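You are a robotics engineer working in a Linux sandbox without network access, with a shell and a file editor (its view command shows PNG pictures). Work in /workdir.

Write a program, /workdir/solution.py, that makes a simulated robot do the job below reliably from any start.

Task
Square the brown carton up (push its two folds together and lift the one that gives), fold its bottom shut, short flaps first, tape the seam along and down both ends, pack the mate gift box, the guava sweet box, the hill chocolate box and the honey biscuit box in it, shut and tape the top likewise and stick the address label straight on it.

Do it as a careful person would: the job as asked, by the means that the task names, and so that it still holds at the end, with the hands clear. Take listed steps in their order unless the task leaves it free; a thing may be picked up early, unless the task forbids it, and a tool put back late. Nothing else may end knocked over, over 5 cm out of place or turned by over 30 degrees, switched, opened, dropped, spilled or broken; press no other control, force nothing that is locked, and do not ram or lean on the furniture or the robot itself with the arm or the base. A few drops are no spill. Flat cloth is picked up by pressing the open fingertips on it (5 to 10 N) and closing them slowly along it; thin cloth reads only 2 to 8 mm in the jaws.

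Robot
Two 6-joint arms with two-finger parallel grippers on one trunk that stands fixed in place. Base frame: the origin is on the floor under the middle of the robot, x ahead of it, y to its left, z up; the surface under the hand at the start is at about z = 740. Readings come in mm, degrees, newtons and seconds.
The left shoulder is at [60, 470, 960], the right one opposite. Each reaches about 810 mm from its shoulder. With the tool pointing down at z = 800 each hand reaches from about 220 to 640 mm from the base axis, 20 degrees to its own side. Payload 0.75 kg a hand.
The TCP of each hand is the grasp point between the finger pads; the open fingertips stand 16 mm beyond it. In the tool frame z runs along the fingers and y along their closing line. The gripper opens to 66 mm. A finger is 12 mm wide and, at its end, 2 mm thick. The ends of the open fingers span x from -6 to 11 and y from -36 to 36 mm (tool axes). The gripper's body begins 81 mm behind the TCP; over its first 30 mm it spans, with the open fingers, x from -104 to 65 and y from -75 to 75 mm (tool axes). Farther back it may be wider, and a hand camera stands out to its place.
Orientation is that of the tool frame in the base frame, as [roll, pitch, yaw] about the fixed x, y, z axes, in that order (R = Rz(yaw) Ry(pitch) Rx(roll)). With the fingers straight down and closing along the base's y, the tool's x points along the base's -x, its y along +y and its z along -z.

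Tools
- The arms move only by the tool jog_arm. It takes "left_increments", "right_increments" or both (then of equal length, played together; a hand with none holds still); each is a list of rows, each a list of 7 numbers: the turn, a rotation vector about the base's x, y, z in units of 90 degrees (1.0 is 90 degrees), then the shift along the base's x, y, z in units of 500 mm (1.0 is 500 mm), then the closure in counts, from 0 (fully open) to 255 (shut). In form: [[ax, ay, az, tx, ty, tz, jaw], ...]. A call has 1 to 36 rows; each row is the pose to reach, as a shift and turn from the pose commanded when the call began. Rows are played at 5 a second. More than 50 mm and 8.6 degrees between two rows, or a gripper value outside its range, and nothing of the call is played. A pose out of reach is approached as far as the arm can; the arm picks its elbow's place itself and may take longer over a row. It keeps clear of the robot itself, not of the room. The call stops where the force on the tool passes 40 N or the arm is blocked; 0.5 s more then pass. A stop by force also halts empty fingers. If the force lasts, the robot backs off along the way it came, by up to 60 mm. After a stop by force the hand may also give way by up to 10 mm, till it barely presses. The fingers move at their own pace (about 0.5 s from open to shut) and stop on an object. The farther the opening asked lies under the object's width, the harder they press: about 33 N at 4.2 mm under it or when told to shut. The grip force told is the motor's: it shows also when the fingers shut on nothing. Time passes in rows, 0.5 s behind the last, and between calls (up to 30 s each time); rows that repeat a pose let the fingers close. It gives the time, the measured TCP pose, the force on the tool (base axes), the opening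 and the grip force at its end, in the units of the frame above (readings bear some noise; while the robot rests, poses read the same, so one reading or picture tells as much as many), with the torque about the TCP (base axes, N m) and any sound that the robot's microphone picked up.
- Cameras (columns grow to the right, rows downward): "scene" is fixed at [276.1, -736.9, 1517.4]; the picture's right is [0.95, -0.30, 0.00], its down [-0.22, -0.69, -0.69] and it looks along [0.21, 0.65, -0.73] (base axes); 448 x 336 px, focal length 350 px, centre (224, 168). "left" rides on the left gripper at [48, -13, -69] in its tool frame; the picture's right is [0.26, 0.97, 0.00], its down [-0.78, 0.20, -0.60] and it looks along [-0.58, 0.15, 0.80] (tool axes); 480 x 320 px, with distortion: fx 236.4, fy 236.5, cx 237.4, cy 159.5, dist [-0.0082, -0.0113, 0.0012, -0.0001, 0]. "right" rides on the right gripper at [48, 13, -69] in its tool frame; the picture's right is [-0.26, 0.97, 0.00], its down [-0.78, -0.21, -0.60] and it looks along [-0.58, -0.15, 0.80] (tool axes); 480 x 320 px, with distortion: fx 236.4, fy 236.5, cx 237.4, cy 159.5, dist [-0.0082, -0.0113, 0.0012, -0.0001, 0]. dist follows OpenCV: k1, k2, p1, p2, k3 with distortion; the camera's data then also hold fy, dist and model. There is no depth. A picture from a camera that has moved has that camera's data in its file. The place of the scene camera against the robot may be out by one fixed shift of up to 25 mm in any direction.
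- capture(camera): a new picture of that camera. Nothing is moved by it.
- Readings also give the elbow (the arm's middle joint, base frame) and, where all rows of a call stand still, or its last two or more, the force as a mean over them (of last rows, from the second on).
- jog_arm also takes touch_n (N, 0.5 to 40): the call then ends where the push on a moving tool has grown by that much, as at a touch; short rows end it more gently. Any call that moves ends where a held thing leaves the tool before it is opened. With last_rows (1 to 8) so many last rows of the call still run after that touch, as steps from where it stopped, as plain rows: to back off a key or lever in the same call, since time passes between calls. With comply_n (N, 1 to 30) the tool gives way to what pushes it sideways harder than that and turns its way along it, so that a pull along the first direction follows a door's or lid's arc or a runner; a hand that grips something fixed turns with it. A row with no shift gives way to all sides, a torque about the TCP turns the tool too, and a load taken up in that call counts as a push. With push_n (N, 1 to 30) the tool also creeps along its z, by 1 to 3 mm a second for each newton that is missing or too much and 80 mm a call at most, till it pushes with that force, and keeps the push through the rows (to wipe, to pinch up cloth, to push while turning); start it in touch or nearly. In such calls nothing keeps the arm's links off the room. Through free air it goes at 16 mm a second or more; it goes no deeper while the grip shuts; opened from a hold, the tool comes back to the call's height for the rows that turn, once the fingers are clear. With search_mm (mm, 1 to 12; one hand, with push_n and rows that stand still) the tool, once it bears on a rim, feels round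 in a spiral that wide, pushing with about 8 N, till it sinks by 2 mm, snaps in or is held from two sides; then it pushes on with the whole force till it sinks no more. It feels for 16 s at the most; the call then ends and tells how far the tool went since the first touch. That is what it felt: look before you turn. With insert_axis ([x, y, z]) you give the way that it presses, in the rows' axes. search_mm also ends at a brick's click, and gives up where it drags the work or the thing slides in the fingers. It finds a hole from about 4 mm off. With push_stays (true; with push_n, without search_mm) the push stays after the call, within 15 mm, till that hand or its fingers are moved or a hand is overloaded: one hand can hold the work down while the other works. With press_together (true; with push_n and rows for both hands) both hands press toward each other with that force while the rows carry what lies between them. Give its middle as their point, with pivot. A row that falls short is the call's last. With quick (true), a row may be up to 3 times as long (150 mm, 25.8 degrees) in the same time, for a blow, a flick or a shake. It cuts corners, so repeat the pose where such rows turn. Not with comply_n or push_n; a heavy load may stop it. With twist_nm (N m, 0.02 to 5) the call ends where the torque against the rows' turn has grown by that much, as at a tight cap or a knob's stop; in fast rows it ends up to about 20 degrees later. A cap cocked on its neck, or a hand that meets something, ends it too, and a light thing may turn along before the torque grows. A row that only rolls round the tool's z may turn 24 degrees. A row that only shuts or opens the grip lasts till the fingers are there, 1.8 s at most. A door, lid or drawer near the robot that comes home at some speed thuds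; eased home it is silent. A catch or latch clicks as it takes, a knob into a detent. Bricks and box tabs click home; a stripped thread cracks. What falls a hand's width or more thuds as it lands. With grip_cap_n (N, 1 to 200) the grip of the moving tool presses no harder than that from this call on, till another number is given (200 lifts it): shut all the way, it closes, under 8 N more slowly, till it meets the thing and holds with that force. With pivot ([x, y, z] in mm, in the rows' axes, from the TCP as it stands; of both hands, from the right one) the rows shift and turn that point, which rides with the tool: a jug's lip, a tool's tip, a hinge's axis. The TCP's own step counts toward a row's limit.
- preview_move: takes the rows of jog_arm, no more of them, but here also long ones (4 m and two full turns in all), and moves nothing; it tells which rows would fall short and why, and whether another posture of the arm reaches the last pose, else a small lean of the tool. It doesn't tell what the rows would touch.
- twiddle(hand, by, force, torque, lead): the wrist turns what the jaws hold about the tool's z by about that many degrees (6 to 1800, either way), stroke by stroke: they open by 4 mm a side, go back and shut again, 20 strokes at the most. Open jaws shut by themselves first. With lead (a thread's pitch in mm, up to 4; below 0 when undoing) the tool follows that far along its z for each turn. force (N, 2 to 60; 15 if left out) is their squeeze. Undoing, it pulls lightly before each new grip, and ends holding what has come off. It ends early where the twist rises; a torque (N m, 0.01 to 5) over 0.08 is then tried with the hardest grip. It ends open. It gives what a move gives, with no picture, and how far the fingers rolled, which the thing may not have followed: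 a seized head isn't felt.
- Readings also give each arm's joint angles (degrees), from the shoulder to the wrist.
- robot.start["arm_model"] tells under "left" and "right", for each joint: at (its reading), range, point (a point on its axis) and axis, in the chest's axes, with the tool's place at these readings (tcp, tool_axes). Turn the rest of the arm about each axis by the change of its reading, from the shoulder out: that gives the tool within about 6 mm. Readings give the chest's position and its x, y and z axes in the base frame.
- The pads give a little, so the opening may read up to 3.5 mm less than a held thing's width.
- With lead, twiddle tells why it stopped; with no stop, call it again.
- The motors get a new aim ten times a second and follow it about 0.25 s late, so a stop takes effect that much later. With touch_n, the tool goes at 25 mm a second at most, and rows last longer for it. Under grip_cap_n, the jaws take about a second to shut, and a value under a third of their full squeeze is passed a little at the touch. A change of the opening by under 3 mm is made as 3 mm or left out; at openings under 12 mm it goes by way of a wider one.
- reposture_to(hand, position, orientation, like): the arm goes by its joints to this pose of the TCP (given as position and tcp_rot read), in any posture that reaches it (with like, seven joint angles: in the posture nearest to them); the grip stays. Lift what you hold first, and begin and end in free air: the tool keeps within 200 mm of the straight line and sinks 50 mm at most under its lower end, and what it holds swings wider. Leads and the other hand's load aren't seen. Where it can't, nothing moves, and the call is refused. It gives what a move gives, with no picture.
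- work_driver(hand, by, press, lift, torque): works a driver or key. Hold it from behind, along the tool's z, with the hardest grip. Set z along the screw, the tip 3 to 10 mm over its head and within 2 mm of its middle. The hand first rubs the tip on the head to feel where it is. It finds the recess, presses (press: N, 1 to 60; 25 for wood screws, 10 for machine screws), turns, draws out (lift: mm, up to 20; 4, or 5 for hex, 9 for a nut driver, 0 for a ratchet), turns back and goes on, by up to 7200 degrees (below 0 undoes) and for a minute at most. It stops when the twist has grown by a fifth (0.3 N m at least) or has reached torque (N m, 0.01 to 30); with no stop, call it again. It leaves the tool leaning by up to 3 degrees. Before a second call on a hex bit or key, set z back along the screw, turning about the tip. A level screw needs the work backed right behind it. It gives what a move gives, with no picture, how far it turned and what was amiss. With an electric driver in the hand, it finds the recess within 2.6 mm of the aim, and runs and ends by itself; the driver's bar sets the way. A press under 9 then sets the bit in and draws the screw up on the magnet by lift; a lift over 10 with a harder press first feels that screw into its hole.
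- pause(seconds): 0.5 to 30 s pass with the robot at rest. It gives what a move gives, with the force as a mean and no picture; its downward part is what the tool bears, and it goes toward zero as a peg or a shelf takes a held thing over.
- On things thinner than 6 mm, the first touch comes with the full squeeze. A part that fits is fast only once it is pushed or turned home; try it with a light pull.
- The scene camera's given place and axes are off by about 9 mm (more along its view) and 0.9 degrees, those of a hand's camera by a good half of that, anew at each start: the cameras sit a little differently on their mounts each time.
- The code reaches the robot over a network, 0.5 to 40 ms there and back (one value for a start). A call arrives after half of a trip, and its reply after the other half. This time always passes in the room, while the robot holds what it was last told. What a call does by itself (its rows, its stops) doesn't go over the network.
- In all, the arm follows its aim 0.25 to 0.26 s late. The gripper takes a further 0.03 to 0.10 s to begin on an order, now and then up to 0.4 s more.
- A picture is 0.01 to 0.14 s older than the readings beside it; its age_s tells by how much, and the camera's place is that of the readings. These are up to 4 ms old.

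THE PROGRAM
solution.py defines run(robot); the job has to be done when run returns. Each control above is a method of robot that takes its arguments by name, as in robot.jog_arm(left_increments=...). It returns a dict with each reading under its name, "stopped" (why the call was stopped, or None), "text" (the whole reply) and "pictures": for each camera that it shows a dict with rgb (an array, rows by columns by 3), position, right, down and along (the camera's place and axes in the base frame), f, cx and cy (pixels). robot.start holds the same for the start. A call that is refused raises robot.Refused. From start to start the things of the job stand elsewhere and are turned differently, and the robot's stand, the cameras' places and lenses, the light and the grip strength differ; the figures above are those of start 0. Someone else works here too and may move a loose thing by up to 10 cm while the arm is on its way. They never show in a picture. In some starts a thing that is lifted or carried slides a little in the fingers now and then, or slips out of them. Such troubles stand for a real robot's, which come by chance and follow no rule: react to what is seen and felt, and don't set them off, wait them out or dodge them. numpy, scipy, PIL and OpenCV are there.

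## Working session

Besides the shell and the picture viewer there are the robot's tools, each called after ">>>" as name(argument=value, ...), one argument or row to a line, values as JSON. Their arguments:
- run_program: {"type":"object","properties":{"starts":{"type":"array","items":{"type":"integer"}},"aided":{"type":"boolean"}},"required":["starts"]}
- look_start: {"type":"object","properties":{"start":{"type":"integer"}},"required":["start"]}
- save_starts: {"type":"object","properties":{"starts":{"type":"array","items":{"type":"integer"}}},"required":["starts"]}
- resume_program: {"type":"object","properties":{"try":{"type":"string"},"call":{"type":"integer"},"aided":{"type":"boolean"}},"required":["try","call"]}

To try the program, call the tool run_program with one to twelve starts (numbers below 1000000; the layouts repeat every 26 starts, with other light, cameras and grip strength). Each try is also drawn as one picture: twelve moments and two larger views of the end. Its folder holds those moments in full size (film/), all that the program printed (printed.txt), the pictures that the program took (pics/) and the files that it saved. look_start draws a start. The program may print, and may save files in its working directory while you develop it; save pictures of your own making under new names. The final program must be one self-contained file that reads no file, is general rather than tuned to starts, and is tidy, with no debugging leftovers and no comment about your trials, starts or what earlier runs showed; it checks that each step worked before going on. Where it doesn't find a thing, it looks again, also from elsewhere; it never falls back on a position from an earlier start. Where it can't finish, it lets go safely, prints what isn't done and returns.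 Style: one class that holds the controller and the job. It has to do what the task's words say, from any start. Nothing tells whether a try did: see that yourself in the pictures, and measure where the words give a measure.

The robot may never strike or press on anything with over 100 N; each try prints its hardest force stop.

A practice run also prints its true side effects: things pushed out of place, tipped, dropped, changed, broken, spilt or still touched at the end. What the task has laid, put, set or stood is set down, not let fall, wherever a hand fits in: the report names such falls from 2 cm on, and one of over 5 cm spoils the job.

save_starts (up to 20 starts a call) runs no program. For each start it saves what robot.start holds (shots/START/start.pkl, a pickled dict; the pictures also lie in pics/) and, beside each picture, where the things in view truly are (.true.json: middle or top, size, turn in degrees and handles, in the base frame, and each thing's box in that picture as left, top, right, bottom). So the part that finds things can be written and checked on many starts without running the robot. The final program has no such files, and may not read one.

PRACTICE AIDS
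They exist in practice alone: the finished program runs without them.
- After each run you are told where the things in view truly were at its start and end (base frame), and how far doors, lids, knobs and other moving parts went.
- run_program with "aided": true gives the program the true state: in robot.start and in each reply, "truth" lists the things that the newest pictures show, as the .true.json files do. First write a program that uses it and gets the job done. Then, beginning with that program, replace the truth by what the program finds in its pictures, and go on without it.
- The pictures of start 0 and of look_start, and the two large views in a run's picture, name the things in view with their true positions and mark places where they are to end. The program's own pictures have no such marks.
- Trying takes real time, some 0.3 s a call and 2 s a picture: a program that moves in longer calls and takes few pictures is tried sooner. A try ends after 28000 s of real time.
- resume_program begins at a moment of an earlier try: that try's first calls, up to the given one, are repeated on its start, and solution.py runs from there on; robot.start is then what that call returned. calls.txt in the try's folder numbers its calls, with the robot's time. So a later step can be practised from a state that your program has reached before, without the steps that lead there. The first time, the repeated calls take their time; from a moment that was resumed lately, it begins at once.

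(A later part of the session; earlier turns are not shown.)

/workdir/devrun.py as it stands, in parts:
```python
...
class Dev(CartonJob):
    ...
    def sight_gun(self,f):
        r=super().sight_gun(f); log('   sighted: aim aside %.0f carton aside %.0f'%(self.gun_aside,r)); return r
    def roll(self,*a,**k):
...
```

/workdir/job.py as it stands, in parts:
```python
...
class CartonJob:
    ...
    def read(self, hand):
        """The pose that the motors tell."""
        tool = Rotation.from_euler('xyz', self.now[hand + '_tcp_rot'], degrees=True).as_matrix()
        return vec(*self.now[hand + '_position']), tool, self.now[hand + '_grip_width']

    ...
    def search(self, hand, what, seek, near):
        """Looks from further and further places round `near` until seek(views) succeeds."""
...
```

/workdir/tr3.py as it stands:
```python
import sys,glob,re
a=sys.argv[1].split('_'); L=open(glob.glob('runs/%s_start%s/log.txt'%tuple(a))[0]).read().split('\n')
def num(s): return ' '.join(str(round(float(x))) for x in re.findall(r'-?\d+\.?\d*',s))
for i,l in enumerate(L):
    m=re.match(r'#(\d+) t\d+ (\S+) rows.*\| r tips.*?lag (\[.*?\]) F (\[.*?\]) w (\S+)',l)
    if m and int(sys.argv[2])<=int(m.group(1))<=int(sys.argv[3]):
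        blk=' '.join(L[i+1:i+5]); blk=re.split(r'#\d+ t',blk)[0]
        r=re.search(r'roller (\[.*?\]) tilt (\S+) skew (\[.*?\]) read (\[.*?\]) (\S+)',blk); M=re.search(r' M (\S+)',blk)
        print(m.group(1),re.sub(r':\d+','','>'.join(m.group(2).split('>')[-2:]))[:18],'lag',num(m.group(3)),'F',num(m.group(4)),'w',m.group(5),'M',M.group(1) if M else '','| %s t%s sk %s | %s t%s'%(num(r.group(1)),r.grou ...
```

```bash
cd /workdir; cat > tr8.py <<'E'
import sys,glob,re
for run in sys.argv[1:]:
  for d in sorted(glob.glob('runs/%s_start*'%run)):
    L=open(d+'/log.txt').read().split('\n'); out=None
    for i,l in enumerate(L):
        m=re.match(r'#(\d+) t\d+ (\S+) rows',l)
        if not m: continue
        w=m[2]
        if 'lay_tape' in w and 'bring_gun' in w and w.endswith('travel:531') or re.search(r'lay_tape:\d+>bring_gun:\d+>travel',w):
            if out: print(out)
            out='%s #%s'%(d[5:].replace('start',''),m[1]); ff=None
        if out is None: continue
        blk=re.split(r'#\d+ t',' '.join(L[i+1:i+5]))[0]
        if 'roll_along' in w and '>roll:' in w and ' rows ' in l and int(re.search(r'rows (\d+)',l)[1])>8:
            r=re.search(r'roller \[(.*?)\] tilt (\S+)',blk); M=re.search(r'M (\S+) w (\S+) ff (\S+)',blk)
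            out+=' | %s %s t%s w%s ff%s'%(re.search(r'roll_along:\d\d(\d+)',w)[1],r and ' '.join('%.0f'%float(x) for x in r[1].split()),r and r[2],M and M[2],M and M[3])
        if 'snap' in l and 'end_tape' not in w: out+=' SNAP@'+re.findall(r'(\w+:\d+)>roll:',w+'>roll:')[0]
        if 'end_tape' in w and 'snap' in l: out+=' cut'
        if 'tape_seen' in w: out+=' '+' '.join(re.findall(r'taped (\S+)',' '.join(L[i+1:i+7])))
        if 'stop' in l: out+=' STOP@'+w[-30:]
    if out: print(out)
E
python3 tr8.py 104 | cut -c1-210; sed -n 1600,1636p job.py | cat -n | sed -n '1,20p' | cut -c1-60
```

```text
104_27 #137 | 07 -117 -13 11 t54 w25.2 ff21 | 10 -68 -18 12 t63 w22.2 ff21 | 15 102 -24 12 t24 w24.0 ff21 SNAP@roll_along:1615
104_27 #179 | 07 -120 -15 9 t52 w26.4 ff21 | 10 -78 -25 13 t59 w22.8 ff21 | 15 138 -34 -22 t37 w22.2 ff21 SNAP@roll_along:1615
104_27 #225 | 07 -100 -9 12 t54 w25.6 ff21 | 15 97 -4 13 t22 w25.4 ff21 SNAP@roll_along:1615
104_27 #269 | 07 -122 -15 10 t52 w25.8 ff21 | 10 -73 -19 12 t61 w23.2 ff21 | 15 160 -80 2 t34 w21.8 ff20 SNAP@roll_along:1615
104_28 #158 | 07 -64 -3 12 t65 w21.7 ff32 | 15 104 -1 12 t29 w22.0 ff33 cut 1.00 1.00
104_28 #311 | 07 -70 -11 11 t64 w21.7 ff33 | 15 103 -3 11 t29 w22.0 ff33 cut 1.00 1.00
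104_29 #166 | 07 -121 -13 11 t55 w23.9 ff28 | 10 -69 -18 12 t63 w21.8 ff28 | 15 98 -27 14 t25 w23.1 ff28 SNAP@roll_along:1615
104_29 #207 | 07 -106 -7 12 t55 w24.7 ff28 | 15 89 -7 13 t24 w24.4 ff28 SNAP@roll_along:1615 cut
104_29 #249 | 07 -91 3 12 t57 w23.4 ff28 | 15 92 2 13 t25 w23.4 ff28 cut 1.00 1.00
104_29 #403 | 07 -90 -14 11 t59 w22.9 ff28 | 15 96 -14 10 t26 w23.4 ff28 SNAP@roll_along:1615 cut
104_29 #443 | 07 -89 -12 12 t58 w23.4 ff28 | 15 96 -14 11 t26 w23.4 ff29 SNAP@roll_along:1615 cut
104_29 #483 | 07 -90 -14 11 t58 w23.1 ff28 | 15 95 -14 12 t25 w23.4 ff28 SNAP@roll_along:1615 cut
104_29 #523 | 07 -89 -13 11 t58 w23.4 ff28 | 15 93 -14 10 t26 w23.4 ff28 SNAP@roll_along:1615 cut
104_32 #107 | 07 -86 -14 12 t58 w23.4 ff33 | 15 101 -14 14 t26 w23.2 ff33 SNAP@roll_along:1615 cut
104_32 #145 | 07 -83 -11 12 t58 w23.4 ff33 | 15 98 -2 12 t26 w23.2 ff33 SNAP@roll_along:1615 cut
104_32 #186 | 07 -81 2 11 t59 w22.8 ff33 | 15 103 -9 11 t26 w22.8 ff33 cut 1.00 1.00
104_32 #357 | 07 -77 -17 11 t61 w22.2 ff33 | 15 105 -18 12 t27 w22.2 ff33 SNAP@roll_along:1615
104_32 #408 SNAP@start_tape:1595 SNAP@start_tape:1596 | 07 -91 -15 10 t58 w23.2 ff33 | 15 95 -15 11 t26 w23.2 ff33 SNAP@roll_along:1615
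104_32 #448 | 07 -84 -4 11 t59 w22.4 ff33 | 15 99 -3 10 t27 w22.4 ff33 cut 1.00 1.00
104_33 #118 | 07 -93 -14 12 t57 w23.6 ff27 | 15 94 -12 11 t25 w23.6 ff27 SNAP@roll_along:1615 cut
104_33 #159 | 07 -89 -9 12 t58 w23.4 ff26 | 15 95 -0 12 t25 w23.6 ff27 cut 1.00 1.00
104_33 #307 | 07 -91 -12 10 t58 w23.4 ff26 | 15 94 -12 11 t25 w23.6 ff27 SNAP@roll_along:1615
104_33 #347 | 07 -90 -14 11 t58 w23.2 ff27 | 15 95 -13 11 t25 w23.6 ff27 SNAP@roll_along:1615 cut
104_33 #386 | 07 -88 -13 11 t58 w23.2 ff27 | 15 96 -12 11 t25 w23.6 ff27 SNAP@roll_along:1615 cut
104_33 #426 | 07 -87 -13 11 t58 w23.2 ff27 | 15 97 -12 12 t25 w23.6 ff27 SNAP@roll_along:1615 cut
104_34 #160 | 07 -88 -20 12 t59 w23.1 ff31 | 15 98 -15 12 t28 w23.1 ff31 SNAP@roll_along:1615
104_34 #200 | 07 -91 -14 12 t58 w23.8 ff31 | 15 96 -14 14 t26 w23.5 ff31 SNAP@roll_along:1615 cut
104_34 #239 | 07 -89 -13 12 t59 w23.8 ff31 | 15 97 -16 12 t27 w23.3 ff31 SNAP@roll_along:1615
104_34 #280 | 07 -80 1 12 t61 w22.7 ff31 | 15 96 -4 11 t28 w22.7 ff31 cut 1.00 1.00
104_34 #429 | 07 -88 -16 11 t60 w23.1 ff31 | 15 91 -6 12 t27 w23.1 ff31 SNAP@roll_along:1615 cut
104_34 #469 | 07 -71 -6 10 t65 w21.8 ff31 | 15 95 -6 10 t28 w22.4 ff30 cut 1.00 1.00 STOP@815>take_label:1787>settle:456
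104_35 #140 | 07 -86 -1 12 t60 w23.0 ff26 | 15 95 -0 11 t27 w23.0 ff26 cut 1.00 1.00
104_35 #289 | 07 -88 -1 11 t59 w23.0 ff26 | 15 94 3 11 t27 w23.0 ff26 cut 1.00 1.00 STOP@a>:1849>tape:1675>put_gun:1539
104_37 #123 | 07 -77 -4 11 t62 w22.0 ff33 | 15 103 -3 12 t29 w22.2 ff33 cut 1.00 1.00
104_37 #269 | 07 -82 -17 11 t61 w22.4 ff33 | 15 102 -17 12 t28 w22.4 ff33 SNAP@roll_along:1615
104_37 #309 | 07 -82 -3 11 t61 w22.1 ff33 | 15 98 -4 12 t28 w22.4 ff33 cut 1.00 1.00
104_42 #123 | 07 -129 -21 4 t56 w23.1 ff33 | 10 -73 -0 13 t63 w22.0 ff33 | 15 92 3 13 t28 w22.0 ff32 cut 1.00 1.00
104_42 #290 | 07 -85 -18 12 t60 w23.1 ff33 | 15 103 -16 12 t29 w22.4 ff33 SNAP@roll_along:1615
104_42 #330 | 07 -86 -17 12 t59 w22.9 ff33 | 15 98 -15 13 t28 w22.7 ff33 SNAP@roll_along:1615
104_42 #371 | 07 -89 -16 11 t59 w23.1 ff33 | 15 102 -16 12 t29 w22.4 ff33 SNAP@roll_along:1615
104_42 #412 | 07 -85 -16 12 t60 w22.9 ff33 | 15 103 -15 12 t29 w22.4 ff33 SNAP@roll_along:1615
104_49 #124 | 07 -91 -14 11 t58 w23.5 ff27 | 15 97 -14 14 t25 w23.6 ff27 SNAP@roll_along:1615 cut
104_49 #164 | 07 -87 -12 12 t58 w23.6 ff27 | 15 101 -14 14 t26 w23.6 ff27 SNAP@roll_along:1615 cut
104_49 #203 | 07 -87 -14 12 t58 w23.6 ff27 | 15 101 -12 12 t26 w23.6 ff27 SNAP@roll_along:1615 cut
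104_49 #243 | 07 -90 -12 12 t57 w23.8 ff27 | 15 96 -10 14 t24 w24.0 ff27 SNAP@roll_along:1615 cut
104_50 #136 | 07 -91 -11 12 t59 w23.0 ff32 | 15 93 1 11 t27 w23.0 ff33 cut 1.00 1.00
104_50 #286 | 07 -88 1 10 t60 w22.8 ff33 | 15 95 -1 10 t28 w22.8 ff33 cut 1.00 1.00
     1	        return None
     2	
     3	    def roll_along(self, aim, slack):
     4	        """Rolls over the far edge, higher if it catc
     5	
     6	        Returns where that was, and how much lower th
     7	        along, on_top = self.frame()[1], (-62, 1 - sl
     8	        self.roll((aim, 0, 100, 10), (aim - 8, 12, 98
     9	        for up in 16, 26, 36:
    10	            if self.lag(RIGHT) @ along > 14:
    11	                self.roll((-74, up, 68, -4), (-62, up
    12	        self.go(LEFT, self.astride(15), shifted(self.
    13	        self.sight_gun((90, 90, 90, 90))
    14	        self.go(LEFT, shifted(self.beside_seam(60), 1
    15	        self.go(LEFT, self.beside_seam(-14), step=14)
    16	        self.roll((-30, -slack, 60), (40, -2 - slack,
    17	        levels = [self.lag(RIGHT)[2]]
    18	        for edge in range(122, 175, 7):
    19	            self.roll((edge, -5 - slack, 32), step=7)
    20	            levels.append(self.lag(RIGHT)[2])
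```

```bash
cd /workdir; python3 tr8.py 102 | cut -c1-170; diff src_102/g_tape.py src/g_tape.py
```

```text
102_27 #138 | 93 -86 -11 16 t57 w24.8 ff21 | 01 99 -8 13 t25 w24.0 ff21 SNAP@roll_along:1601
102_27 #178 | 93 -83 -6 12 t58 w24.0 ff21 | 01 97 9 12 t25 w23.4 ff21 cut 1.00 1.00
102_27 #323 | 93 -86 -11 11 t58 w24.6 ff21 | 01 93 14 12 t25 w23.8 ff20 SNAP@roll_along:1601 cut 1.00 1.00
102_30 #162 | 93 -75 4 13 t60 w23.2 ff23 | 01 102 4 14 t27 w23.2 ff23 cut 1.00 1.00
102_30 #310 | 93 -105 -6 13 t57 w25.1 ff23 | 01 88 9 11 t26 w24.3 ff23 cut 1.00 1.00
102_38 #112 | 93 -132 -29 -0 t56 w23.0 ff33 | 01 89 6 11 t27 w22.7 ff33 cut 1.00 1.00 STOP@:1744>pack_box:1731>travel:530 STOP@bda>:1829>fold_long_flaps:1392
102_38 #273 | 93 -131 -20 4 t57 w23.0 ff33 | 01 93 8 10 t28 w22.3 ff33 cut 1.00 1.00
102_39 #106 | 93 -124 -21 8 t56 w23.6 ff33 | 01 92 3 11 t28 w22.6 ff33 cut 1.00 1.00 STOP@:1744>pack_box:1731>travel:530
102_39 #267 | 93 -104 -9 12 t58 w23.6 ff33 | 01 101 2 10 t29 w22.6 ff33 cut 1.00 1.00
102_40 #145 | 93 -72 -5 13 t61 w22.2 ff33 | 01 104 -4 14 t28 w22.0 ff33 cut 1.00 1.00
102_40 #297 | 93 -132 -28 8 t56 w23.0 ff34 | 01 104 2 12 t29 w22.0 ff33 cut 1.00 1.00
102_41 #125 | 93 -125 -20 8 t56 w23.4 ff34 | 96 -65 -8 11 t65 w21.8 ff33 SNAP@roll_along:1596 | 01 95 -7 12 t27 w22.5 ff33 cut 1.00 1.00
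102_41 #277 | 93 -132 -25 5 t57 w23.0 ff32 | 01 95 -4 11 t28 w22.1 ff33 cut 1.00 1.00
102_47 #133 | 93 -126 -23 8 t55 w24.2 ff24 | 01 99 -4 11 t26 w23.0 ff24 cut 1.00 1.00
102_47 #285 SNAP@start_tape:1581 SNAP@start_tape:1582 | 93 -84 -9 12 t57 w24.6 ff24 | 01 96 3 11 t25 w23.8 ff24 SNAP@roll_along:1601 cut 1.00 0.05
102_47 #327 | 93 -83 2 11 t59 w23.3 ff23 | 01 99 -5 10 t26 w23.4 ff24 cut 1.00 1.00
102_48 #134 | 93 -125 -20 7 t56 w23.3 ff33 | 01 98 -0 11 t29 w22.1 ff33 cut 1.00 1.00
102_48 #284 | 93 -63 -5 11 t63 w21.9 ff33 | 01 104 2 10 t29 w22.3 ff33 cut 1.00 1.00
102_49 #110 | 93 -125 -26 8 t56 w23.5 ff27 | 01 99 -4 12 t28 w22.6 ff27 cut 1.00 1.00
102_49 #260 | 93 -77 -4 11 t60 w23.3 ff27 SNAP@roll_along:1593 | 01 97 1 11 t27 w23.0 ff27 cut 1.00 1.00
102_50 #112 | 93 -125 -19 7 t57 w23.5 ff33 SNAP@roll_along:1596 | 01 97 -0 12 t29 w22.1 ff33 cut 1.00 1.00
102_50 #266 | 93 -125 -21 8 t58 w22.8 ff33 | 96 -123 -19 8 t58 w22.8 ff33 | 96 -75 -23 4 t65 w21.6 ff32 | 01 89 -12 11 t29 w22.3 ff32 SNAP@roll_along:1601
102_50 #316 STOP@1625>bring_gun:1518>travel:530
102_51 #141 | 93 -126 -21 7 t56 w23.7 ff27 | 01 96 0 12 t28 w22.5 ff28 cut 1.00 1.00
102_51 #294 SNAP@start_tape:1581 SNAP@start_tape:1582 | 93 -131 -26 4 t56 w23.7 ff28 | 01 99 2 10 t28 w22.5 ff28 cut 1.00 1.00
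52,55c52,62
<         end = max((1, -1), key=lambda e: min(min(leeway(RIGHT, p), clearance(self.body(RIGHT, p), self.blocks('table', 'gun')))
<                                              for p in [self.on_butt(place, e, 0, OPEN)] + way(e)) + e)
<         self.travel({RIGHT: [self.on_butt(place, end, 70, OPEN)]})
<         self.go(RIGHT, self.on_butt(place, end, 0, OPEN), step=15)
---
>         def room(end):
>             return end + min(min(leeway(RIGHT, p), clearance(self.body(RIGHT, p), self.blocks('table', 'gun')))
>                              for p in [self.on_butt(place, end, 0, OPEN)] + way(end))
> 
>         for end in sorted((1, -1), key=room, reverse=True):
>             self.travel({RIGHT: [self.on_butt(place, end, 70, OPEN)]})
>             if not self.go(RIGHT, self.on_butt(place, end, 0, OPEN), step=15):
>                 break
>             self.go(RIGHT, self.on_butt(place, end, 90, OPEN))
>         else:
>             return
112c119,122
<         """Carries the gun to pose(), and the left hand to left(); if it has slipped out, it is picked up again."""
---
>         """Carries the gun to pose(), and the left hand to left(); if it has slipped out, it is picked up again.
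> 
>         The gun is swung close by the robot, clear of what stands along the far side of the table."""
>         close_by = vec(290, -450, 1060), turn(Z * -50) @ turn(Y * 70) @ turn(X * 90) @ GUN_SAG, 0
119c129
<             if self.has_gun(self.travel({RIGHT: [pose()], LEFT: [left()]}, step=36, swing=9)):
---
>             if self.has_gun(self.travel({RIGHT: [close_by, pose()], LEFT: [left()]}, step=36, swing=9)):
137c147
<     def astride(self, up):
---
>     def astride(self, up, aside=0):
139,140c149,150
<         middle, along, _ = self.frame()
<         return tips_at(middle + 62 * along + (up + 2) * Z, turn(along * 2) @ leaning(-along, (along, 38)), OPEN)
---
>         middle, along, across = self.frame()
>         return tips_at(middle + 62 * along + aside * across + (up + 2) * Z, turn(along * -2.5) @ leaning(-along, (along, 38)), OPEN)
153c163,165
<         """Notes how far aside the gun has to be aimed for its roller to be on the seam."""
---
>         """Notes how far aside the gun has to be aimed for its roller to be on the seam.
> 
>         Returns how far aside the left camera sees the carton."""
166a179
>         return (place - c.place) @ self.frame()[2] * (carton_agrees > .3)
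170c183
<         self.heard = ''
---
>         before = len(self.heard)
173c186
<         return self.heard
---
>         return self.heard[before:]
189c202
<     def roll_along(self, aim):
---
>     def roll_along(self, aim, slack):
193,194c206,207
<         along, slack = self.frame()[1], np.clip(28 - self.now['right_finger_force'], 0, 9)
<         self.roll((aim, 0, 100, 10), (aim - 8, 12, 98, 8), (aim - 8, 21, 96, 5), (aim - 8, 8, 90, 0), (-62, 4, 66, -4), step=8)
---
>         along, on_top = self.frame()[1], (-62, 1 - slack, 66, -4)
>         self.roll((aim, 0, 100, 10), (aim - 8, 12, 98, 8), (aim - 8, 21, 96, 5), (aim - 8, 8, 90, 0), (-82, 5, 79, -2), on_top, step=8)
197c210
<                 self.roll((-74, up, 68, -4), (-62, up, 66, -4), (-62, 4, 66, -4), step=8)
---
>                 self.roll((-74, up, 68, -4), (-62, up, 66, -4), on_top, step=8)
202c215
<         self.roll((-30, 2, 60), (40, -2 - slack / 2, 52), (90, -5 - slack, 40), (112, -5 - slack, 34), step=14)
---
>         self.roll((-30, -slack, 60), (40, -2 - slack, 52), (90, -5 - slack, 40), (112, -5 - slack, 34), step=14)
211c224
<     def end_tape(self, tab, edge, lower):
---
>     def end_tape(self, tab, slack, edge, lower):
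213,215c226,228
<         low = 26 - tab - lower
<         self.roll((edge, -lower, 26), (edge - 4, 2 - lower, 22), (114, -1 - lower, 22), (105, -5 - lower, 22), (105, low, 22), step=7)
<         cut = any('snap' in self.roll((105, low, tilt - 20), (108, low, tilt - 10), (120, low, tilt - 4), (140, low, tilt), step=7)
---
>         low, aim = 26 - tab - lower, 104 - slack
>         self.roll((edge, -lower, 26), (edge - 4, 2 - lower, 22), (114, -1 - lower, 22), (aim, -5 - lower, 22), (aim, low, 22), step=7)
>         cut = any('snap' in self.roll((aim, low, tilt - 20), (108, low, tilt - 10), (120, low, tilt - 4), (140, low, tilt), step=7)
224c237
<         the jaws and the joints give. Returns whether a strip was laid and cut."""
---
>         the joints give, and so do the jaws, the weaker the more. Returns whether one whole strip was laid and cut."""
227,231c240,248
<         self.sight_gun(self.carton.flaps)
<         self.travel({LEFT: [self.astride(75)]})
<         self.go(LEFT, self.astride(40), self.astride(-14), step=15)
<         aim = self.start_tape(15 - tab) if self.tips(LEFT)[2] < self.carton.rim + 20 else None
<         laid = aim is not None and self.end_tape(tab, *self.roll_along(aim))
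---
>         aside = 2 + np.clip(self.sight_gun(self.carton.flaps) / 2, -4, 4)
>         self.travel({LEFT: [self.astride(75, aside)]})
>         self.go(LEFT, self.astride(40, aside), self.astride(-14, aside), step=15)
>         laid = self.tips(LEFT)[2] < self.carton.rim + 20 and abs(self.lag(LEFT) @ self.frame()[2]) < 12
>         if laid := laid and (aim := self.start_tape(15 - tab)):
>             self.heard, slack = '', np.clip(.85 * (32 - self.now['right_finger_force']), 0, 10)
>             ending = self.roll_along(aim, slack)
>             whole = 'snap' not in self.heard
>             laid = self.end_tape(tab, slack, *ending) and whole
```

```bash
cd /workdir; python3 tr3.py 104_49 124 140; python3 tr3.py 104_33 307 322; grep -h sighted runs/104_start49/log.txt runs/104_start33/log.txt | tr '\n' ';' | sed 's/ *sighted: aim aside//g; s/carton aside/c/g'
```

```text
124 bring_gun>travel lag 2 0 10 F -8 -6 -10 w 21.8 M  | -164 -11 35 t74 sk 0 2 | -164 1 35 t75 
128 start_tape>roll lag -1 2 12 F -11 -4 -10 w 21.8 M -0.01 | -162 -12 -21 t91 sk 0 2 | -162 1 -21 t90 
129 start_tape>roll lag -1 2 10 F 1 1 -1 w 21.8 M 0.09 | -159 -7 -54 t95 sk 0 1 | -159 3 -54 t95 
130 start_tape>roll lag -15 19 11 F 13 -1 -4 w 23.0 M -1.22 | -136 -10 -65 t92 sk 1 2 | -116 3 -59 t98 
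131 start_tape>roll lag -14 20 11 F -4 -8 -10 w 23.0 M -1.07 | -135 -10 -38 t92 sk 1 2 | -116 3 -32 t98 rip
132 roll_along>roll lag -4 2 -7 F 4 4 6 w 23.5 M -0.47 | -91 -14 11 t58 sk 1 2 | -70 6 4 t65 rip rip
137 roll_along>roll lag -1 0 2 F 3 -8 0 w 23.6 M -0.53 | 97 -14 14 t25 sk 5 5 | 110 18 -9 t33 snap
138 roll_along>roll lag -1 2 2 F 3 -8 0 w 23.6 M -0.58 | 106 -13 14 t23 sk 5 4 | 119 17 -10 t31 
139 roll_along>roll lag -1 2 2 F 3 -9 0 w 23.6 M -0.53 | 114 -15 13 t23 sk 6 4 | 126 16 -10 t31 
140 roll_along>roll lag -1 1 3 F 2 -7 -1 w 23.6 M -0.51 | 123 -12 13 t23 sk 5 4 | 134 17 -10 t31 
307 bring_gun>travel lag 0 1 10 F -10 -5 -8 w 21.6 M  | -166 0 33 t74 sk 0 0 | -165 -8 34 t75 
311 start_tape>roll lag 0 4 11 F -13 -5 -7 w 21.6 M -0.01 | -162 -9 -22 t90 sk 1 0 | -161 -16 -21 t91 
312 start_tape>roll lag 0 3 11 F -13 -5 -7 w 21.6 M -0.10 | -158 -5 -43 t95 sk 1 -1 | -157 -15 -43 t95 
313 start_tape>roll lag -16 21 10 F 18 3 -3 w 23.2 M -1.03 | -136 -10 -52 t92 sk 2 1 | -116 -15 -44 t98 rip
314 start_tape>roll lag -16 20 13 F 7 -2 -10 w 23.2 M -1.28 | -135 -7 -27 t92 sk 2 0 | -116 -14 -20 t98 rip
315 roll_along>roll lag -4 1 -8 F 5 3 5 w 23.4 M -0.49 | -91 -12 10 t58 sk 1 1 | -70 -6 6 t65 rip
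320 roll_along>roll lag 0 0 1 F 1 -7 1 w 23.6 M -0.49 | 94 -12 11 t25 sk 6 4 | 109 11 -8 t33 snap
321 roll_along>roll lag -2 1 1 F 2 -5 1 w 23.6 M -0.50 | 102 -11 11 t23 sk 6 4 | 118 11 -9 t31 
322 roll_along>roll lag -3 1 0 F 3 -6 1 w 23.6 M -0.46 | 109 -11 11 t23 sk 6 4 | 125 11 -9 t32 
 -1 c -3; 12 c -2; 2 c -4; 13 c -6; -0 c -4; 9 c -5; -6 c -5; 6 c -4; -9 c -2; 3 c -2; -12 c -3; -3 c -2; -5 c -2; 13 c -2; -9 c -1; 5 c -4; -8 c -2; 8 c -4; -8 c -2; 6 c -4;
```

```bash
cd /workdir; cat vw.py; ls runs/104_start49 | grep png | tr '\n' ' '; grep -n "GUN_\|ROLLER\|HANDLE\|BUTT" src/a_head.py; grep -n -A12 "def tape_shape" src/a_head.py
```

```text
import sys,cv2,numpy as np,glob
# usage: vw.py run cols scale name1 name2 ...   (names ending with ~ are turned by 180)
def main(run,cols,scale,names,out='view/a.png'):
    import os
    if os.path.exists(out): os.remove(out)
    R=glob.glob('/workdir/runs/%03d_%s'%(int(run.split('_')[0]),'start'+run.split('_')[1] if '_' in run else '*'))[0]+'/'
    fs=[]
    for n in names:
        fl=n.endswith('~'); n=n.rstrip('~')
        fs+=[(f,fl) for f in sorted(glob.glob(R+n+'.png'))]
    ims=[]
    for f,fl in fs:
        i=cv2.imread(f)
        if fl: i=np.ascontiguousarray(i[::-1,::-1])
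        i=cv2.resize(i,None,fx=scale,fy=scale,interpolation=cv2.INTER_CUBIC if scale>1 else cv2.INTER_AREA)
        cv2.putText(i,f.split('/')[-1][:-4],(3,14),cv2.FONT_HERSHEY_SIMPLEX,0.5,(0,255,255),1); ims.append(i)
    h=max(i.shape[0] for i in ims); w=max(i.shape[1] for i in ims)
    M=np.zeros(((len(ims)+cols-1)//cols*h,cols*w,3),np.uint8)
    for k,i in enumerate(ims):
        r,c=divmod(k,cols); M[r*h:r*h+i.shape[0],c*w:c*w+i.shape[1]]=i
    cv2.imwrite(out,M)
if __name__=='__main__': main(sys.argv[1],int(sys.argv[2]),float(sys.argv[3]),sys.argv[4:])
f002.png f003.png f005.png f006.png f008.png f009.png f011.png f012.png f014.png f015.png f017.png f026.png f035.png f036.png f038.png f047.png f048.png f057.png f058.png f060.png f061.png f078.png f079.png f090.png f091.png f113.png f114.png f116.png f125.png f134.png f153.png f154.png f156.png f165.png f174.png f192.png f193.png f195.png f204.png f213.png f232.png f233.png f235.png f244.png f253.png f272.png f273.png far60.png p277.png 38:HANDLE, BUTT, HUB, ROLLER = np.array([(-52, -17, 0), (-106, -17, 0), (37, 10.5, 0), (141.5, -50.5, 0)])
40:GUN_GRIP, GUN_SAG = np.array([-56, -17, -2.0]), Rotation.from_euler('xy', (180, -51), degrees=True).as_matrix()
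41:GUN_HULL = np.array([(x, y, z) for x, y in ((153, -58), (60, -48), (-153, -28), (-153, -6), (-5, 45), (37, 63), (80, 45)) for z in (-29, 29)])
277:    bends = [HUB - ROLLER + 52 * heading(a) for a in (170, 220, 270)] + [11 * heading(a) for a in (265, 330)]
275:def tape_shape(roller, frame):
276-    """The side of the gun's roll, and of the tape from there round the roller, that faces the carton."""
277-    bends = [HUB - ROLLER + 52 * heading(a) for a in (170, 220, 270)] + [11 * heading(a) for a in (265, 330)]
278-    return np.array([quad(a - 23 * Z, b - a, 46 * Z) for a, b in zip(bends, bends[1:])]) @ frame.T + roller
279-
280-
281-def label_shape(x, y, z, yaw, droop):
282-    """The label by the middle of its held end; the farther from there, the more steeply it hangs."""
283-    pieces = [LABEL[0] / 4 * (heading(yaw) * cos(droop * share) - Z * sin(droop * share)) for share in (0, .6, .9, 1)]
284-    return np.array([plate(vec(x, y, z) + end - piece / 2, piece, LABEL[1] * heading(yaw + 90))
285-                     for piece, end in zip(pieces, np.cumsum(pieces, 0))])
286-
287-
```

```bash
cd /workdir; python3 vw.py 104_49 2 1 f125 f134 far60~ f174
```

```text
(no output)
```

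View /workdir/view/a.png

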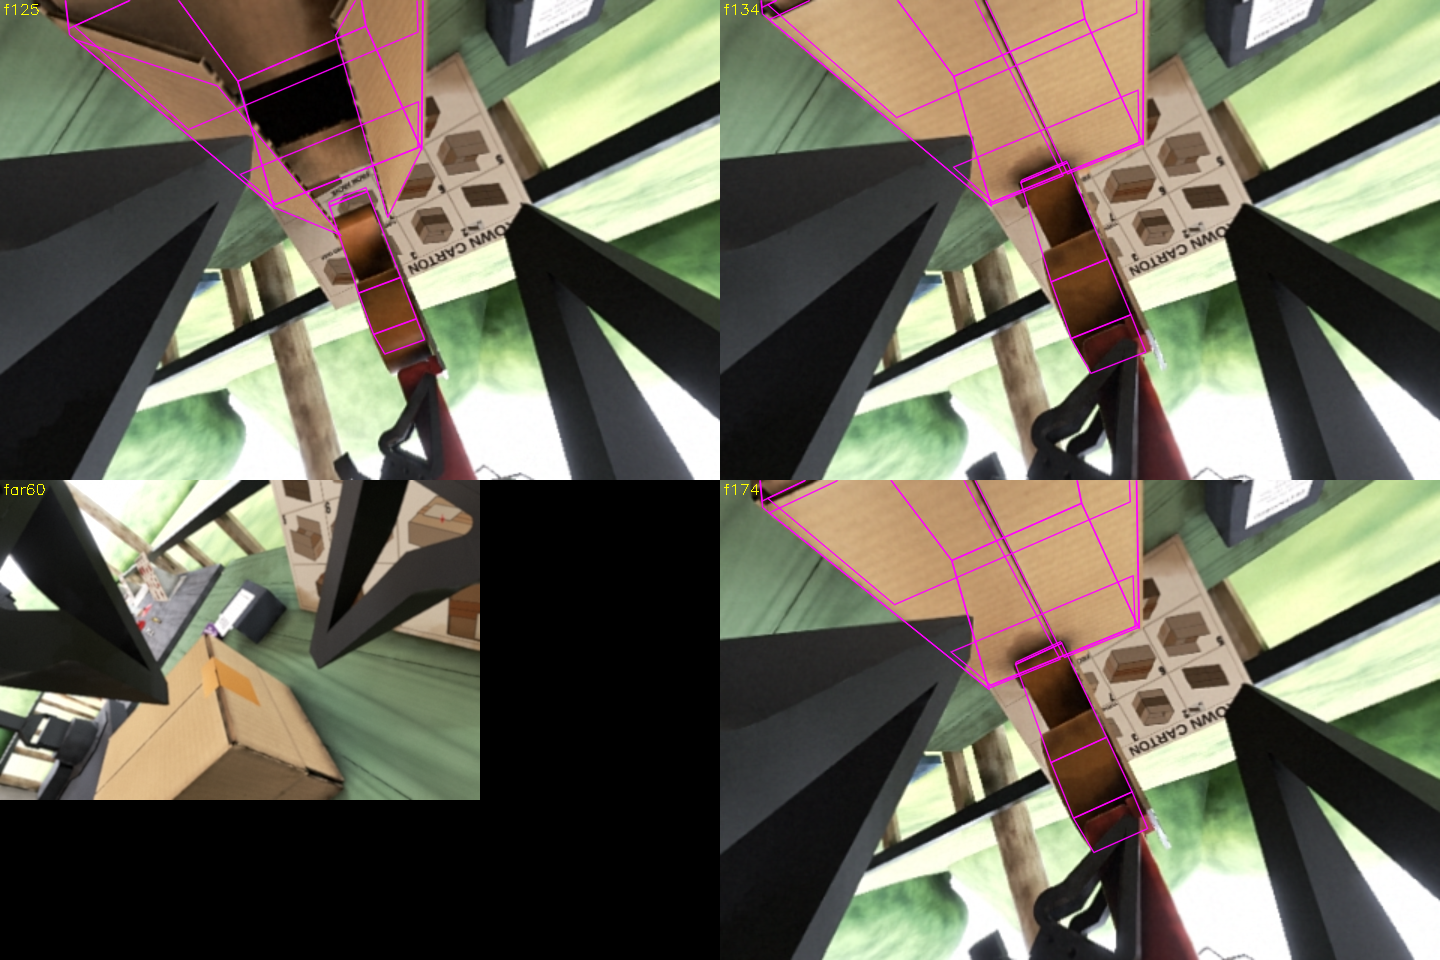

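```bash
cd /workdir; cat > tr9.py <<'E'
import sys,glob,re
for run in sys.argv[1:]:
  for d in sorted(glob.glob('runs/%s_start*'%run)):
    L=open(d+'/log.txt').read().split('\n'); out=None; rows=[]
    for i,l in enumerate(L):
        m=re.match(r'#(\d+) t\d+ (\S+) rows',l)
        if 'sighted' in l and out is not None: out+=' (aim %s)'%l.split()[3]
        if not m: continue
        w=m[2]
        if re.search(r'lay_tape:\d+>bring_gun:\d+>travel',w):
            if out: rows.append(out)
            out='%s #%s'%(d[5:].replace('start',''),m[1]); k=0
        if out is None or 'lay_tape' not in w and 'roll_along' not in w and 'start_tape' not in w: continue
        blk=re.split(r'#\d+ t',' '.join(L[i+1:i+5]))[0]
        r=re.search(r'roller \[(.*?)\] tilt (\S+) skew \[(.*?)\] read \[(.*?)\]',blk)
        if r and '| r tips' in l and ('start_tape' in w or 'bring_gun' in w or 'roll_along' in w and int(re.search(r'rows (\d+)',l)[1])>8):
            a=[float(x) for x in r[1].split()]; b=[float(x) for x in r[4].split()]
            out+=' %s%.0f/%.0f'%('|' if 'roll_along' in w else '',a[1],b[1])
            if 'roll_along' in w:
                fl=dict(re.findall(r'(\w+f) (\d+)',blk)); top=float(re.search(r'tips \[.*?(\S+)\s*\]',l)[1])<(1070 if a[0]<0 else 1000)
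                out+='@%.0f[%s %s]'%(a[0],*((fl.get('ftf'),fl.get('btf')) if top else (fl.get('fbf'),fl.get('bbf'))))
        if 'snap' in l and 'roll_along' in w and 'end_tape' not in w: out+=' SNAP'
    if out: rows.append(out)
    print('\n'.join(rows).replace('None','-'))
E
python3 tr9.py 104 102 | cut -c1-170
```

```text
104_27 #137 -5/-8 (aim 0) -5/-8 -5/-7 -5/-5 -2/-4 |-13/-10@-117[88 90] |-18/4@-68[88 90] (aim 23) |-24/27@102[88 90] SNAP
104_27 #179 -13/-7 (aim 7) -4/3 -4/4 -4/6 -4/6 |-15/1@-120[88 90] |-25/17@-78[88 90] (aim 43) |-34/50@138[88 90] SNAP
104_27 #225 -11/-5 (aim 4) -4/2 -5/2 -6/4 -6/4 |-9/7@-100[88 90] (aim 22) |-4/31@97[88 90] SNAP
104_27 #269 -14/-7 (aim 4) -4/2 -5/2 -4/4 -5/5 |-15/-2@-122[88 90] |-19/15@-73[88 90] (aim 35) |-80/41@160[88 90] SNAP
104_28 #158 -3/-10 (aim -1) -1/-7 1/-5 -1/-7 0/-6 |-3/-3@-64[90 90] (aim -1) |-1/-2@104[90 90]
104_28 #311 -0/-9 (aim -3) -9/-16 -8/-17 -9/-15 -9/-15 |-11/-9@-70[90 90] (aim 1) |-3/-2@103[90 90]
104_29 #166 0/-11 (aim -2) -2/-12 -2/-12 -2/-10 0/-9 |-13/-19@-121[90 90] |-18/-3@-69[90 90] (aim 14) |-27/8@98[90 90] SNAP
104_29 #207 -3/-11 (aim -1) 2/-6 2/-5 4/-4 2/-5 |-7/-5@-106[90 90] (aim -1) |-7/-4@89[90 90] SNAP
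104_29 #249 -2/-12 (aim -3) -2/-11 -1/-10 -2/-10 -1/-9 |3/-5@-91[90 90] (aim -3) |2/-4@92[90 90]
104_29 #403 -5/-13 (aim -5) -11/-19 -10/-19 -9/-17 -10/-18 |-14/-14@-90[89 90] (aim 5) |-14/1@96[89 90] SNAP
104_29 #443 -1/-10 (aim -4) -6/-15 -8/-16 -9/-15 -8/-15 |-12/-9@-89[89 90] (aim 7) |-14/6@96[89 90] SNAP
104_29 #483 -4/-11 (aim -5) -11/-18 -8/-17 -10/-16 -9/-17 |-14/-13@-90[89 90] (aim 7) |-14/2@95[89 90] SNAP
104_29 #523 -2/-9 (aim -3) -3/-14 -4/-14 -7/-14 -7/-14 |-13/-9@-89[89 90] (aim 10) |-14/5@93[89 90] SNAP
104_32 #107 -2/-6 (aim -4) -6/-7 -5/-6 -6/-6 -4/-6 |-14/-4@-86[89 90] (aim 9) |-14/9@101[89 90] SNAP
104_32 #145 15/-4 (aim -19) -0/-18 -1/-16 -3/-18 -1/-18 |-11/-15@-83[89 90] (aim -11) |-2/-12@98[90 90] SNAP
104_32 #186 -3/-4 (aim -1) -5/-4 -5/-4 -4/-4 -2/-3 |2/0@-81[90 90] (aim -9) |-9/-10@103[90 90]
104_32 #357 1/-5 (aim -9) -10/-15 -8/-16 -10/-16 -10/-16 |-17/-10@-77[89 90] (aim 2) |-18/2@105[89 90] SNAP
104_32 #408 0/-3 (aim -6) -7/-10 -9/-10 -9/-11 -10/-11 |-15/-5@-91[89 90] (aim 7) |-15/7@95[89 90] SNAP
104_32 #448 10/-4 (aim -19) -9/-24 -9/-22 -10/-24 -10/-23 |-4/-18@-84[89 90] (aim -23) |-3/-20@99[89 90]
104_33 #118 1/-8 (aim -9) -10/-20 -9/-18 -9/-16 -11/-16 |-14/-13@-93[89 90] (aim 3) |-12/2@94[89 90] SNAP
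104_33 #159 3/-9 (aim -12) -6/-19 -4/-18 -3/-15 -3/-16 |-9/-13@-89[90 90] (aim -3) |-0/-4@95[90 90]
104_33 #307 0/-8 (aim -5) -9/-16 -5/-15 -10/-15 -7/-14 |-12/-6@-91[89 90] (aim 13) |-12/11@94[89 90] SNAP
104_33 #347 4/-10 (aim -9) -4/-18 -6/-18 -5/-18 -5/-17 |-14/-11@-90[89 90] (aim 5) |-13/6@95[89 90] SNAP
104_33 #386 5/-6 (aim -8) -9/-19 -10/-19 -10/-18 -9/-18 |-13/-10@-88[89 90] (aim 8) |-12/8@96[89 90] SNAP
104_33 #426 4/-9 (aim -8) -4/-17 -4/-18 -6/-18 -6/-17 |-13/-10@-87[89 90] (aim 6) |-12/6@97[89 90] SNAP
104_34 #160 -12/-8 (aim 3) -10/-4 -9/-4 -8/-3 -10/-2 |-20/-3@-88[89 90] (aim 17) |-15/20@98[89 90] SNAP
104_34 #200 -10/-9 (aim 4) 1/2 0/1 -2/2 -0/3 |-14/3@-91[89 90] (aim 20) |-14/15@96[89 90] SNAP
104_34 #239 -11/-9 (aim 3) -5/-3 -3/-1 -5/-0 -2/1 |-13/4@-89[89 90] (aim 18) |-16/16@97[89 90] SNAP
104_34 #280 -3/-7 (aim -3) -2/-7 1/-5 -1/-5 2/-5 |1/-2@-80[90 90] (aim -7) |-4/-8@96[90 90]
104_34 #429 -7/-8 (aim 2) -4/-7 -7/-8 -6/-7 -8/-8 |-16/-3@-88[89 90] (aim 17) |-6/13@91[90 90] SNAP
104_34 #469 -8/-8 (aim 0) -10/-10 -7/-9 -9/-8 -9/-9 |-6/-2@-71[90 90] (aim 4) |-6/0@95[90 90]
104_35 #140 -1/-5 (aim -2) 2/-4 1/-4 1/-3 1/-3 |-1/0@-86[90 90] (aim 0) |-0/2@95[90 90]
104_35 #289 -1/-4 (aim -2) -3/-7 -2/-6 -0/-5 -2/-5 |-1/-1@-88[90 90] (aim -1) |3/-1@94[90 90]
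104_37 #123 7/-10 (aim -13) -4/-21 -4/-19 -5/-19 -3/-17 |-4/-16@-77[90 90] (aim -16) |-3/-16@103[90 90]
104_37 #269 2/-7 (aim -8) -7/-17 -9/-17 -10/-18 -8/-16 |-17/-13@-82[89 90] (aim 2) |-17/0@102[89 90] SNAP
104_37 #309 1/-10 (aim -11) -7/-18 -6/-18 -10/-20 -7/-18 |-3/-13@-82[89 90] (aim -14) |-4/-16@98[89 90]

104_42 #123 7/10 (aim -5) -1/1 -3/1 -5/1 -4/2 |-21/-15@-129[88 90] |-0/8@-73[89 90] (aim -10) |3/8@92[89 90]
104_42 #290 -5/5 (aim 1) -7/3 -9/2 -7/3 -6/5 |-18/10@-85[88 90] (aim 20) |-16/31@103[88 90] SNAP
104_42 #330 -6/5 (aim 1) -8/4 -7/4 -8/5 -6/7 |-17/9@-86[88 90] (aim 19) |-15/29@98[88 90] SNAP
104_42 #371 -5/4 (aim 1) -9/2 -9/3 -8/3 -8/4 |-16/10@-89[88 90] (aim 21) |-16/32@102[88 90] SNAP
104_42 #412 -2/7 (aim 0) -7/3 -9/2 -8/3 -6/5 |-16/8@-85[88 90] (aim 20) |-15/29@103[88 90] SNAP
104_49 #124 -11/1 (aim -1) -12/1 -7/3 -10/3 -10/3 |-14/6@-91[89 90] (aim 12) |-14/18@97[89 90] SNAP
104_49 #164 -12/1 (aim 2) -6/7 -7/7 -3/11 -4/11 |-12/11@-87[89 90] (aim 13) |-14/19@101[89 90] SNAP
104_49 #203 -8/2 (aim -0) -8/4 -4/6 -6/6 -7/6 |-14/8@-87[89 90] (aim 9) |-12/16@101[89 90] SNAP
104_49 #243 -2/2 (aim -6) -9/-4 -7/-4 -4/0 -7/-0 |-12/3@-90[89 90] (aim 6) |-10/12@96[89 90] SNAP
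104_50 #136 -10/-6 (aim 3) -5/-2 -3/-0 -7/-1 -3/0 |-11/3@-91[90 90] (aim 15) |1/10@93[90 90]
104_50 #286 -6/-10 (aim 3) -2/-6 -3/-6 -3/-6 -1/-4 |1/0@-88[90 90] (aim 3) |-1/-2@95[90 90]
102_27 #138 -6/-6 (aim 3) -6/-4 -6/-4 -4/-2 -4/-2 |-11/-1@-86[90 87] (aim 21) |-8/18@99[90 90] SNAP
102_27 #178 -7/-4 (aim 3) -1/0 -1/1 -1/3 -1/3 |-6/3@-83[90 90] (aim 12) |9/14@97[90 90]
102_27 #323 -6/-5 (aim 2) -7/-6 -8/-6 -6/-2 -6/-3 |-11/-4@-86[90 90] (aim 18) |14/16@93[90 90] SNAP
102_30 #162 16/-9 (aim -11) 2/-23 6/-19 5/-20 3/-20 |4/-15@-75[90 89] (aim -15) |4/-17@102[90 89]
102_30 #310 9/-10 (aim -8) -1/-21 3/-14 -1/-18 -4/-20 |-6/-16@-105[90 88] (aim -5) |9/-1@88[90 89]
102_38 #112 -17/-4 (aim 6) -15/-2 -14/-1 -14/1 -13/1 |-29/-16@-132[90 85] (aim 10) |6/15@89[90 90]
102_38 #273 14/2 (aim -14) -4/-15 -7/-17 -5/-16 -7/-17 |-20/-32@-131[90 86] (aim -16) |8/-4@93[90 90]
102_39 #106 -6/-8 (aim -2) -7/-11 -8/-10 -7/-10 -9/-10 |-21/-19@-124[90 86] (aim 4) |3/7@92[90 90]
102_39 #267 2/-3 (aim -6) -5/-10 -4/-10 -7/-11 -3/-9 |-9/-15@-104[90 89] (aim 0) |2/2@101[90 90]
102_40 #145 6/-8 (aim -8) -1/-14 -2/-14 -4/-16 -3/-16 |-5/-10@-72[90 89] (aim -4) |-4/-7@104[90 89]
102_40 #297 9/-8 (aim -13) -3/-21 -6/-22 -5/-22 -4/-20 |-28/-43@-132[90 85] (aim -6) |2/-3@104[90 90]
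102_41 #125 -6/3 (aim 3) 0/8 0/8 -3/4 -3/6 |-20/-8@-125[90 84] |-8/8@-65[90 90] SNAP (aim 5) |-7/6@95[90 90]
102_41 #277 -4/-3 (aim -2) -4/-2 -3/-2 -4/-3 -4/-3 |-25/-24@-132[90 84] (aim 2) |-4/5@95[90 90]

102_47 #133 -7/3 (aim -3) -11/-0 -10/0 -9/1 -10/0 |-23/-15@-126[90 85] (aim 3) |-4/7@99[90 90]
102_47 #285 -5/6 (aim -3) -7/4 -8/6 -6/6 -7/5 |-9/9@-84[90 90] (aim 15) |3/19@96[90 90] SNAP
102_47 #327 1/5 (aim -10) -8/-2 -7/-1 -6/0 -6/-1 |2/1@-83[90 90] (aim -18) |-5/-10@99[90 90]
102_48 #134 12/-5 (aim -13) -0/-18 -2/-20 -0/-18 0/-16 |-20/-32@-125[90 86] (aim -6) |-0/-6@98[90 90]
102_48 #284 -8/-7 (aim 2) -7/-4 -10/-6 -7/-6 -7/-5 |-5/1@-63[90 90] (aim 5) |2/4@104[90 90]
102_49 #110 -6/1 (aim -3) -12/-3 -12/-4 -12/-1 -9/0 |-26/-16@-125[90 86] (aim -3) |-4/6@99[90 90]
102_49 #260 -10/2 (aim 1) -11/3 -11/3 -10/4 -10/4 |-4/8@-77[90 90] SNAP (aim 5) |1/10@97[90 90]
102_50 #112 -1/-6 (aim 2) -2/-4 -2/-5 -2/-4 -3/-3 |-19/-15@-125[90 84] SNAP (aim 3) |-0/2@97[90 90]
102_50 #266 -8/-8 (aim 4) -5/-6 -5/-5 -7/-6 -6/-8 |-21/-19@-125[82 57] |-19/-20@-123[86 53] |-23/-11@-75[90 32] (aim 26) |-12/-9@89[90 35] SNAP
102_50 #316 -144/-142
102_51 #141 -4/-16 (aim -4) -7/-18 -5/-17 -4/-13 -2/-13 |-21/-27@-126[90 86] (aim -2) |0/-4@96[90 90]
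102_51 #294 -2/-18 (aim -8) -10/-24 -8/-24 -6/-20 -6/-21 |-26/-40@-131[90 86] (aim -0) |2/-4@99[90 90]
```

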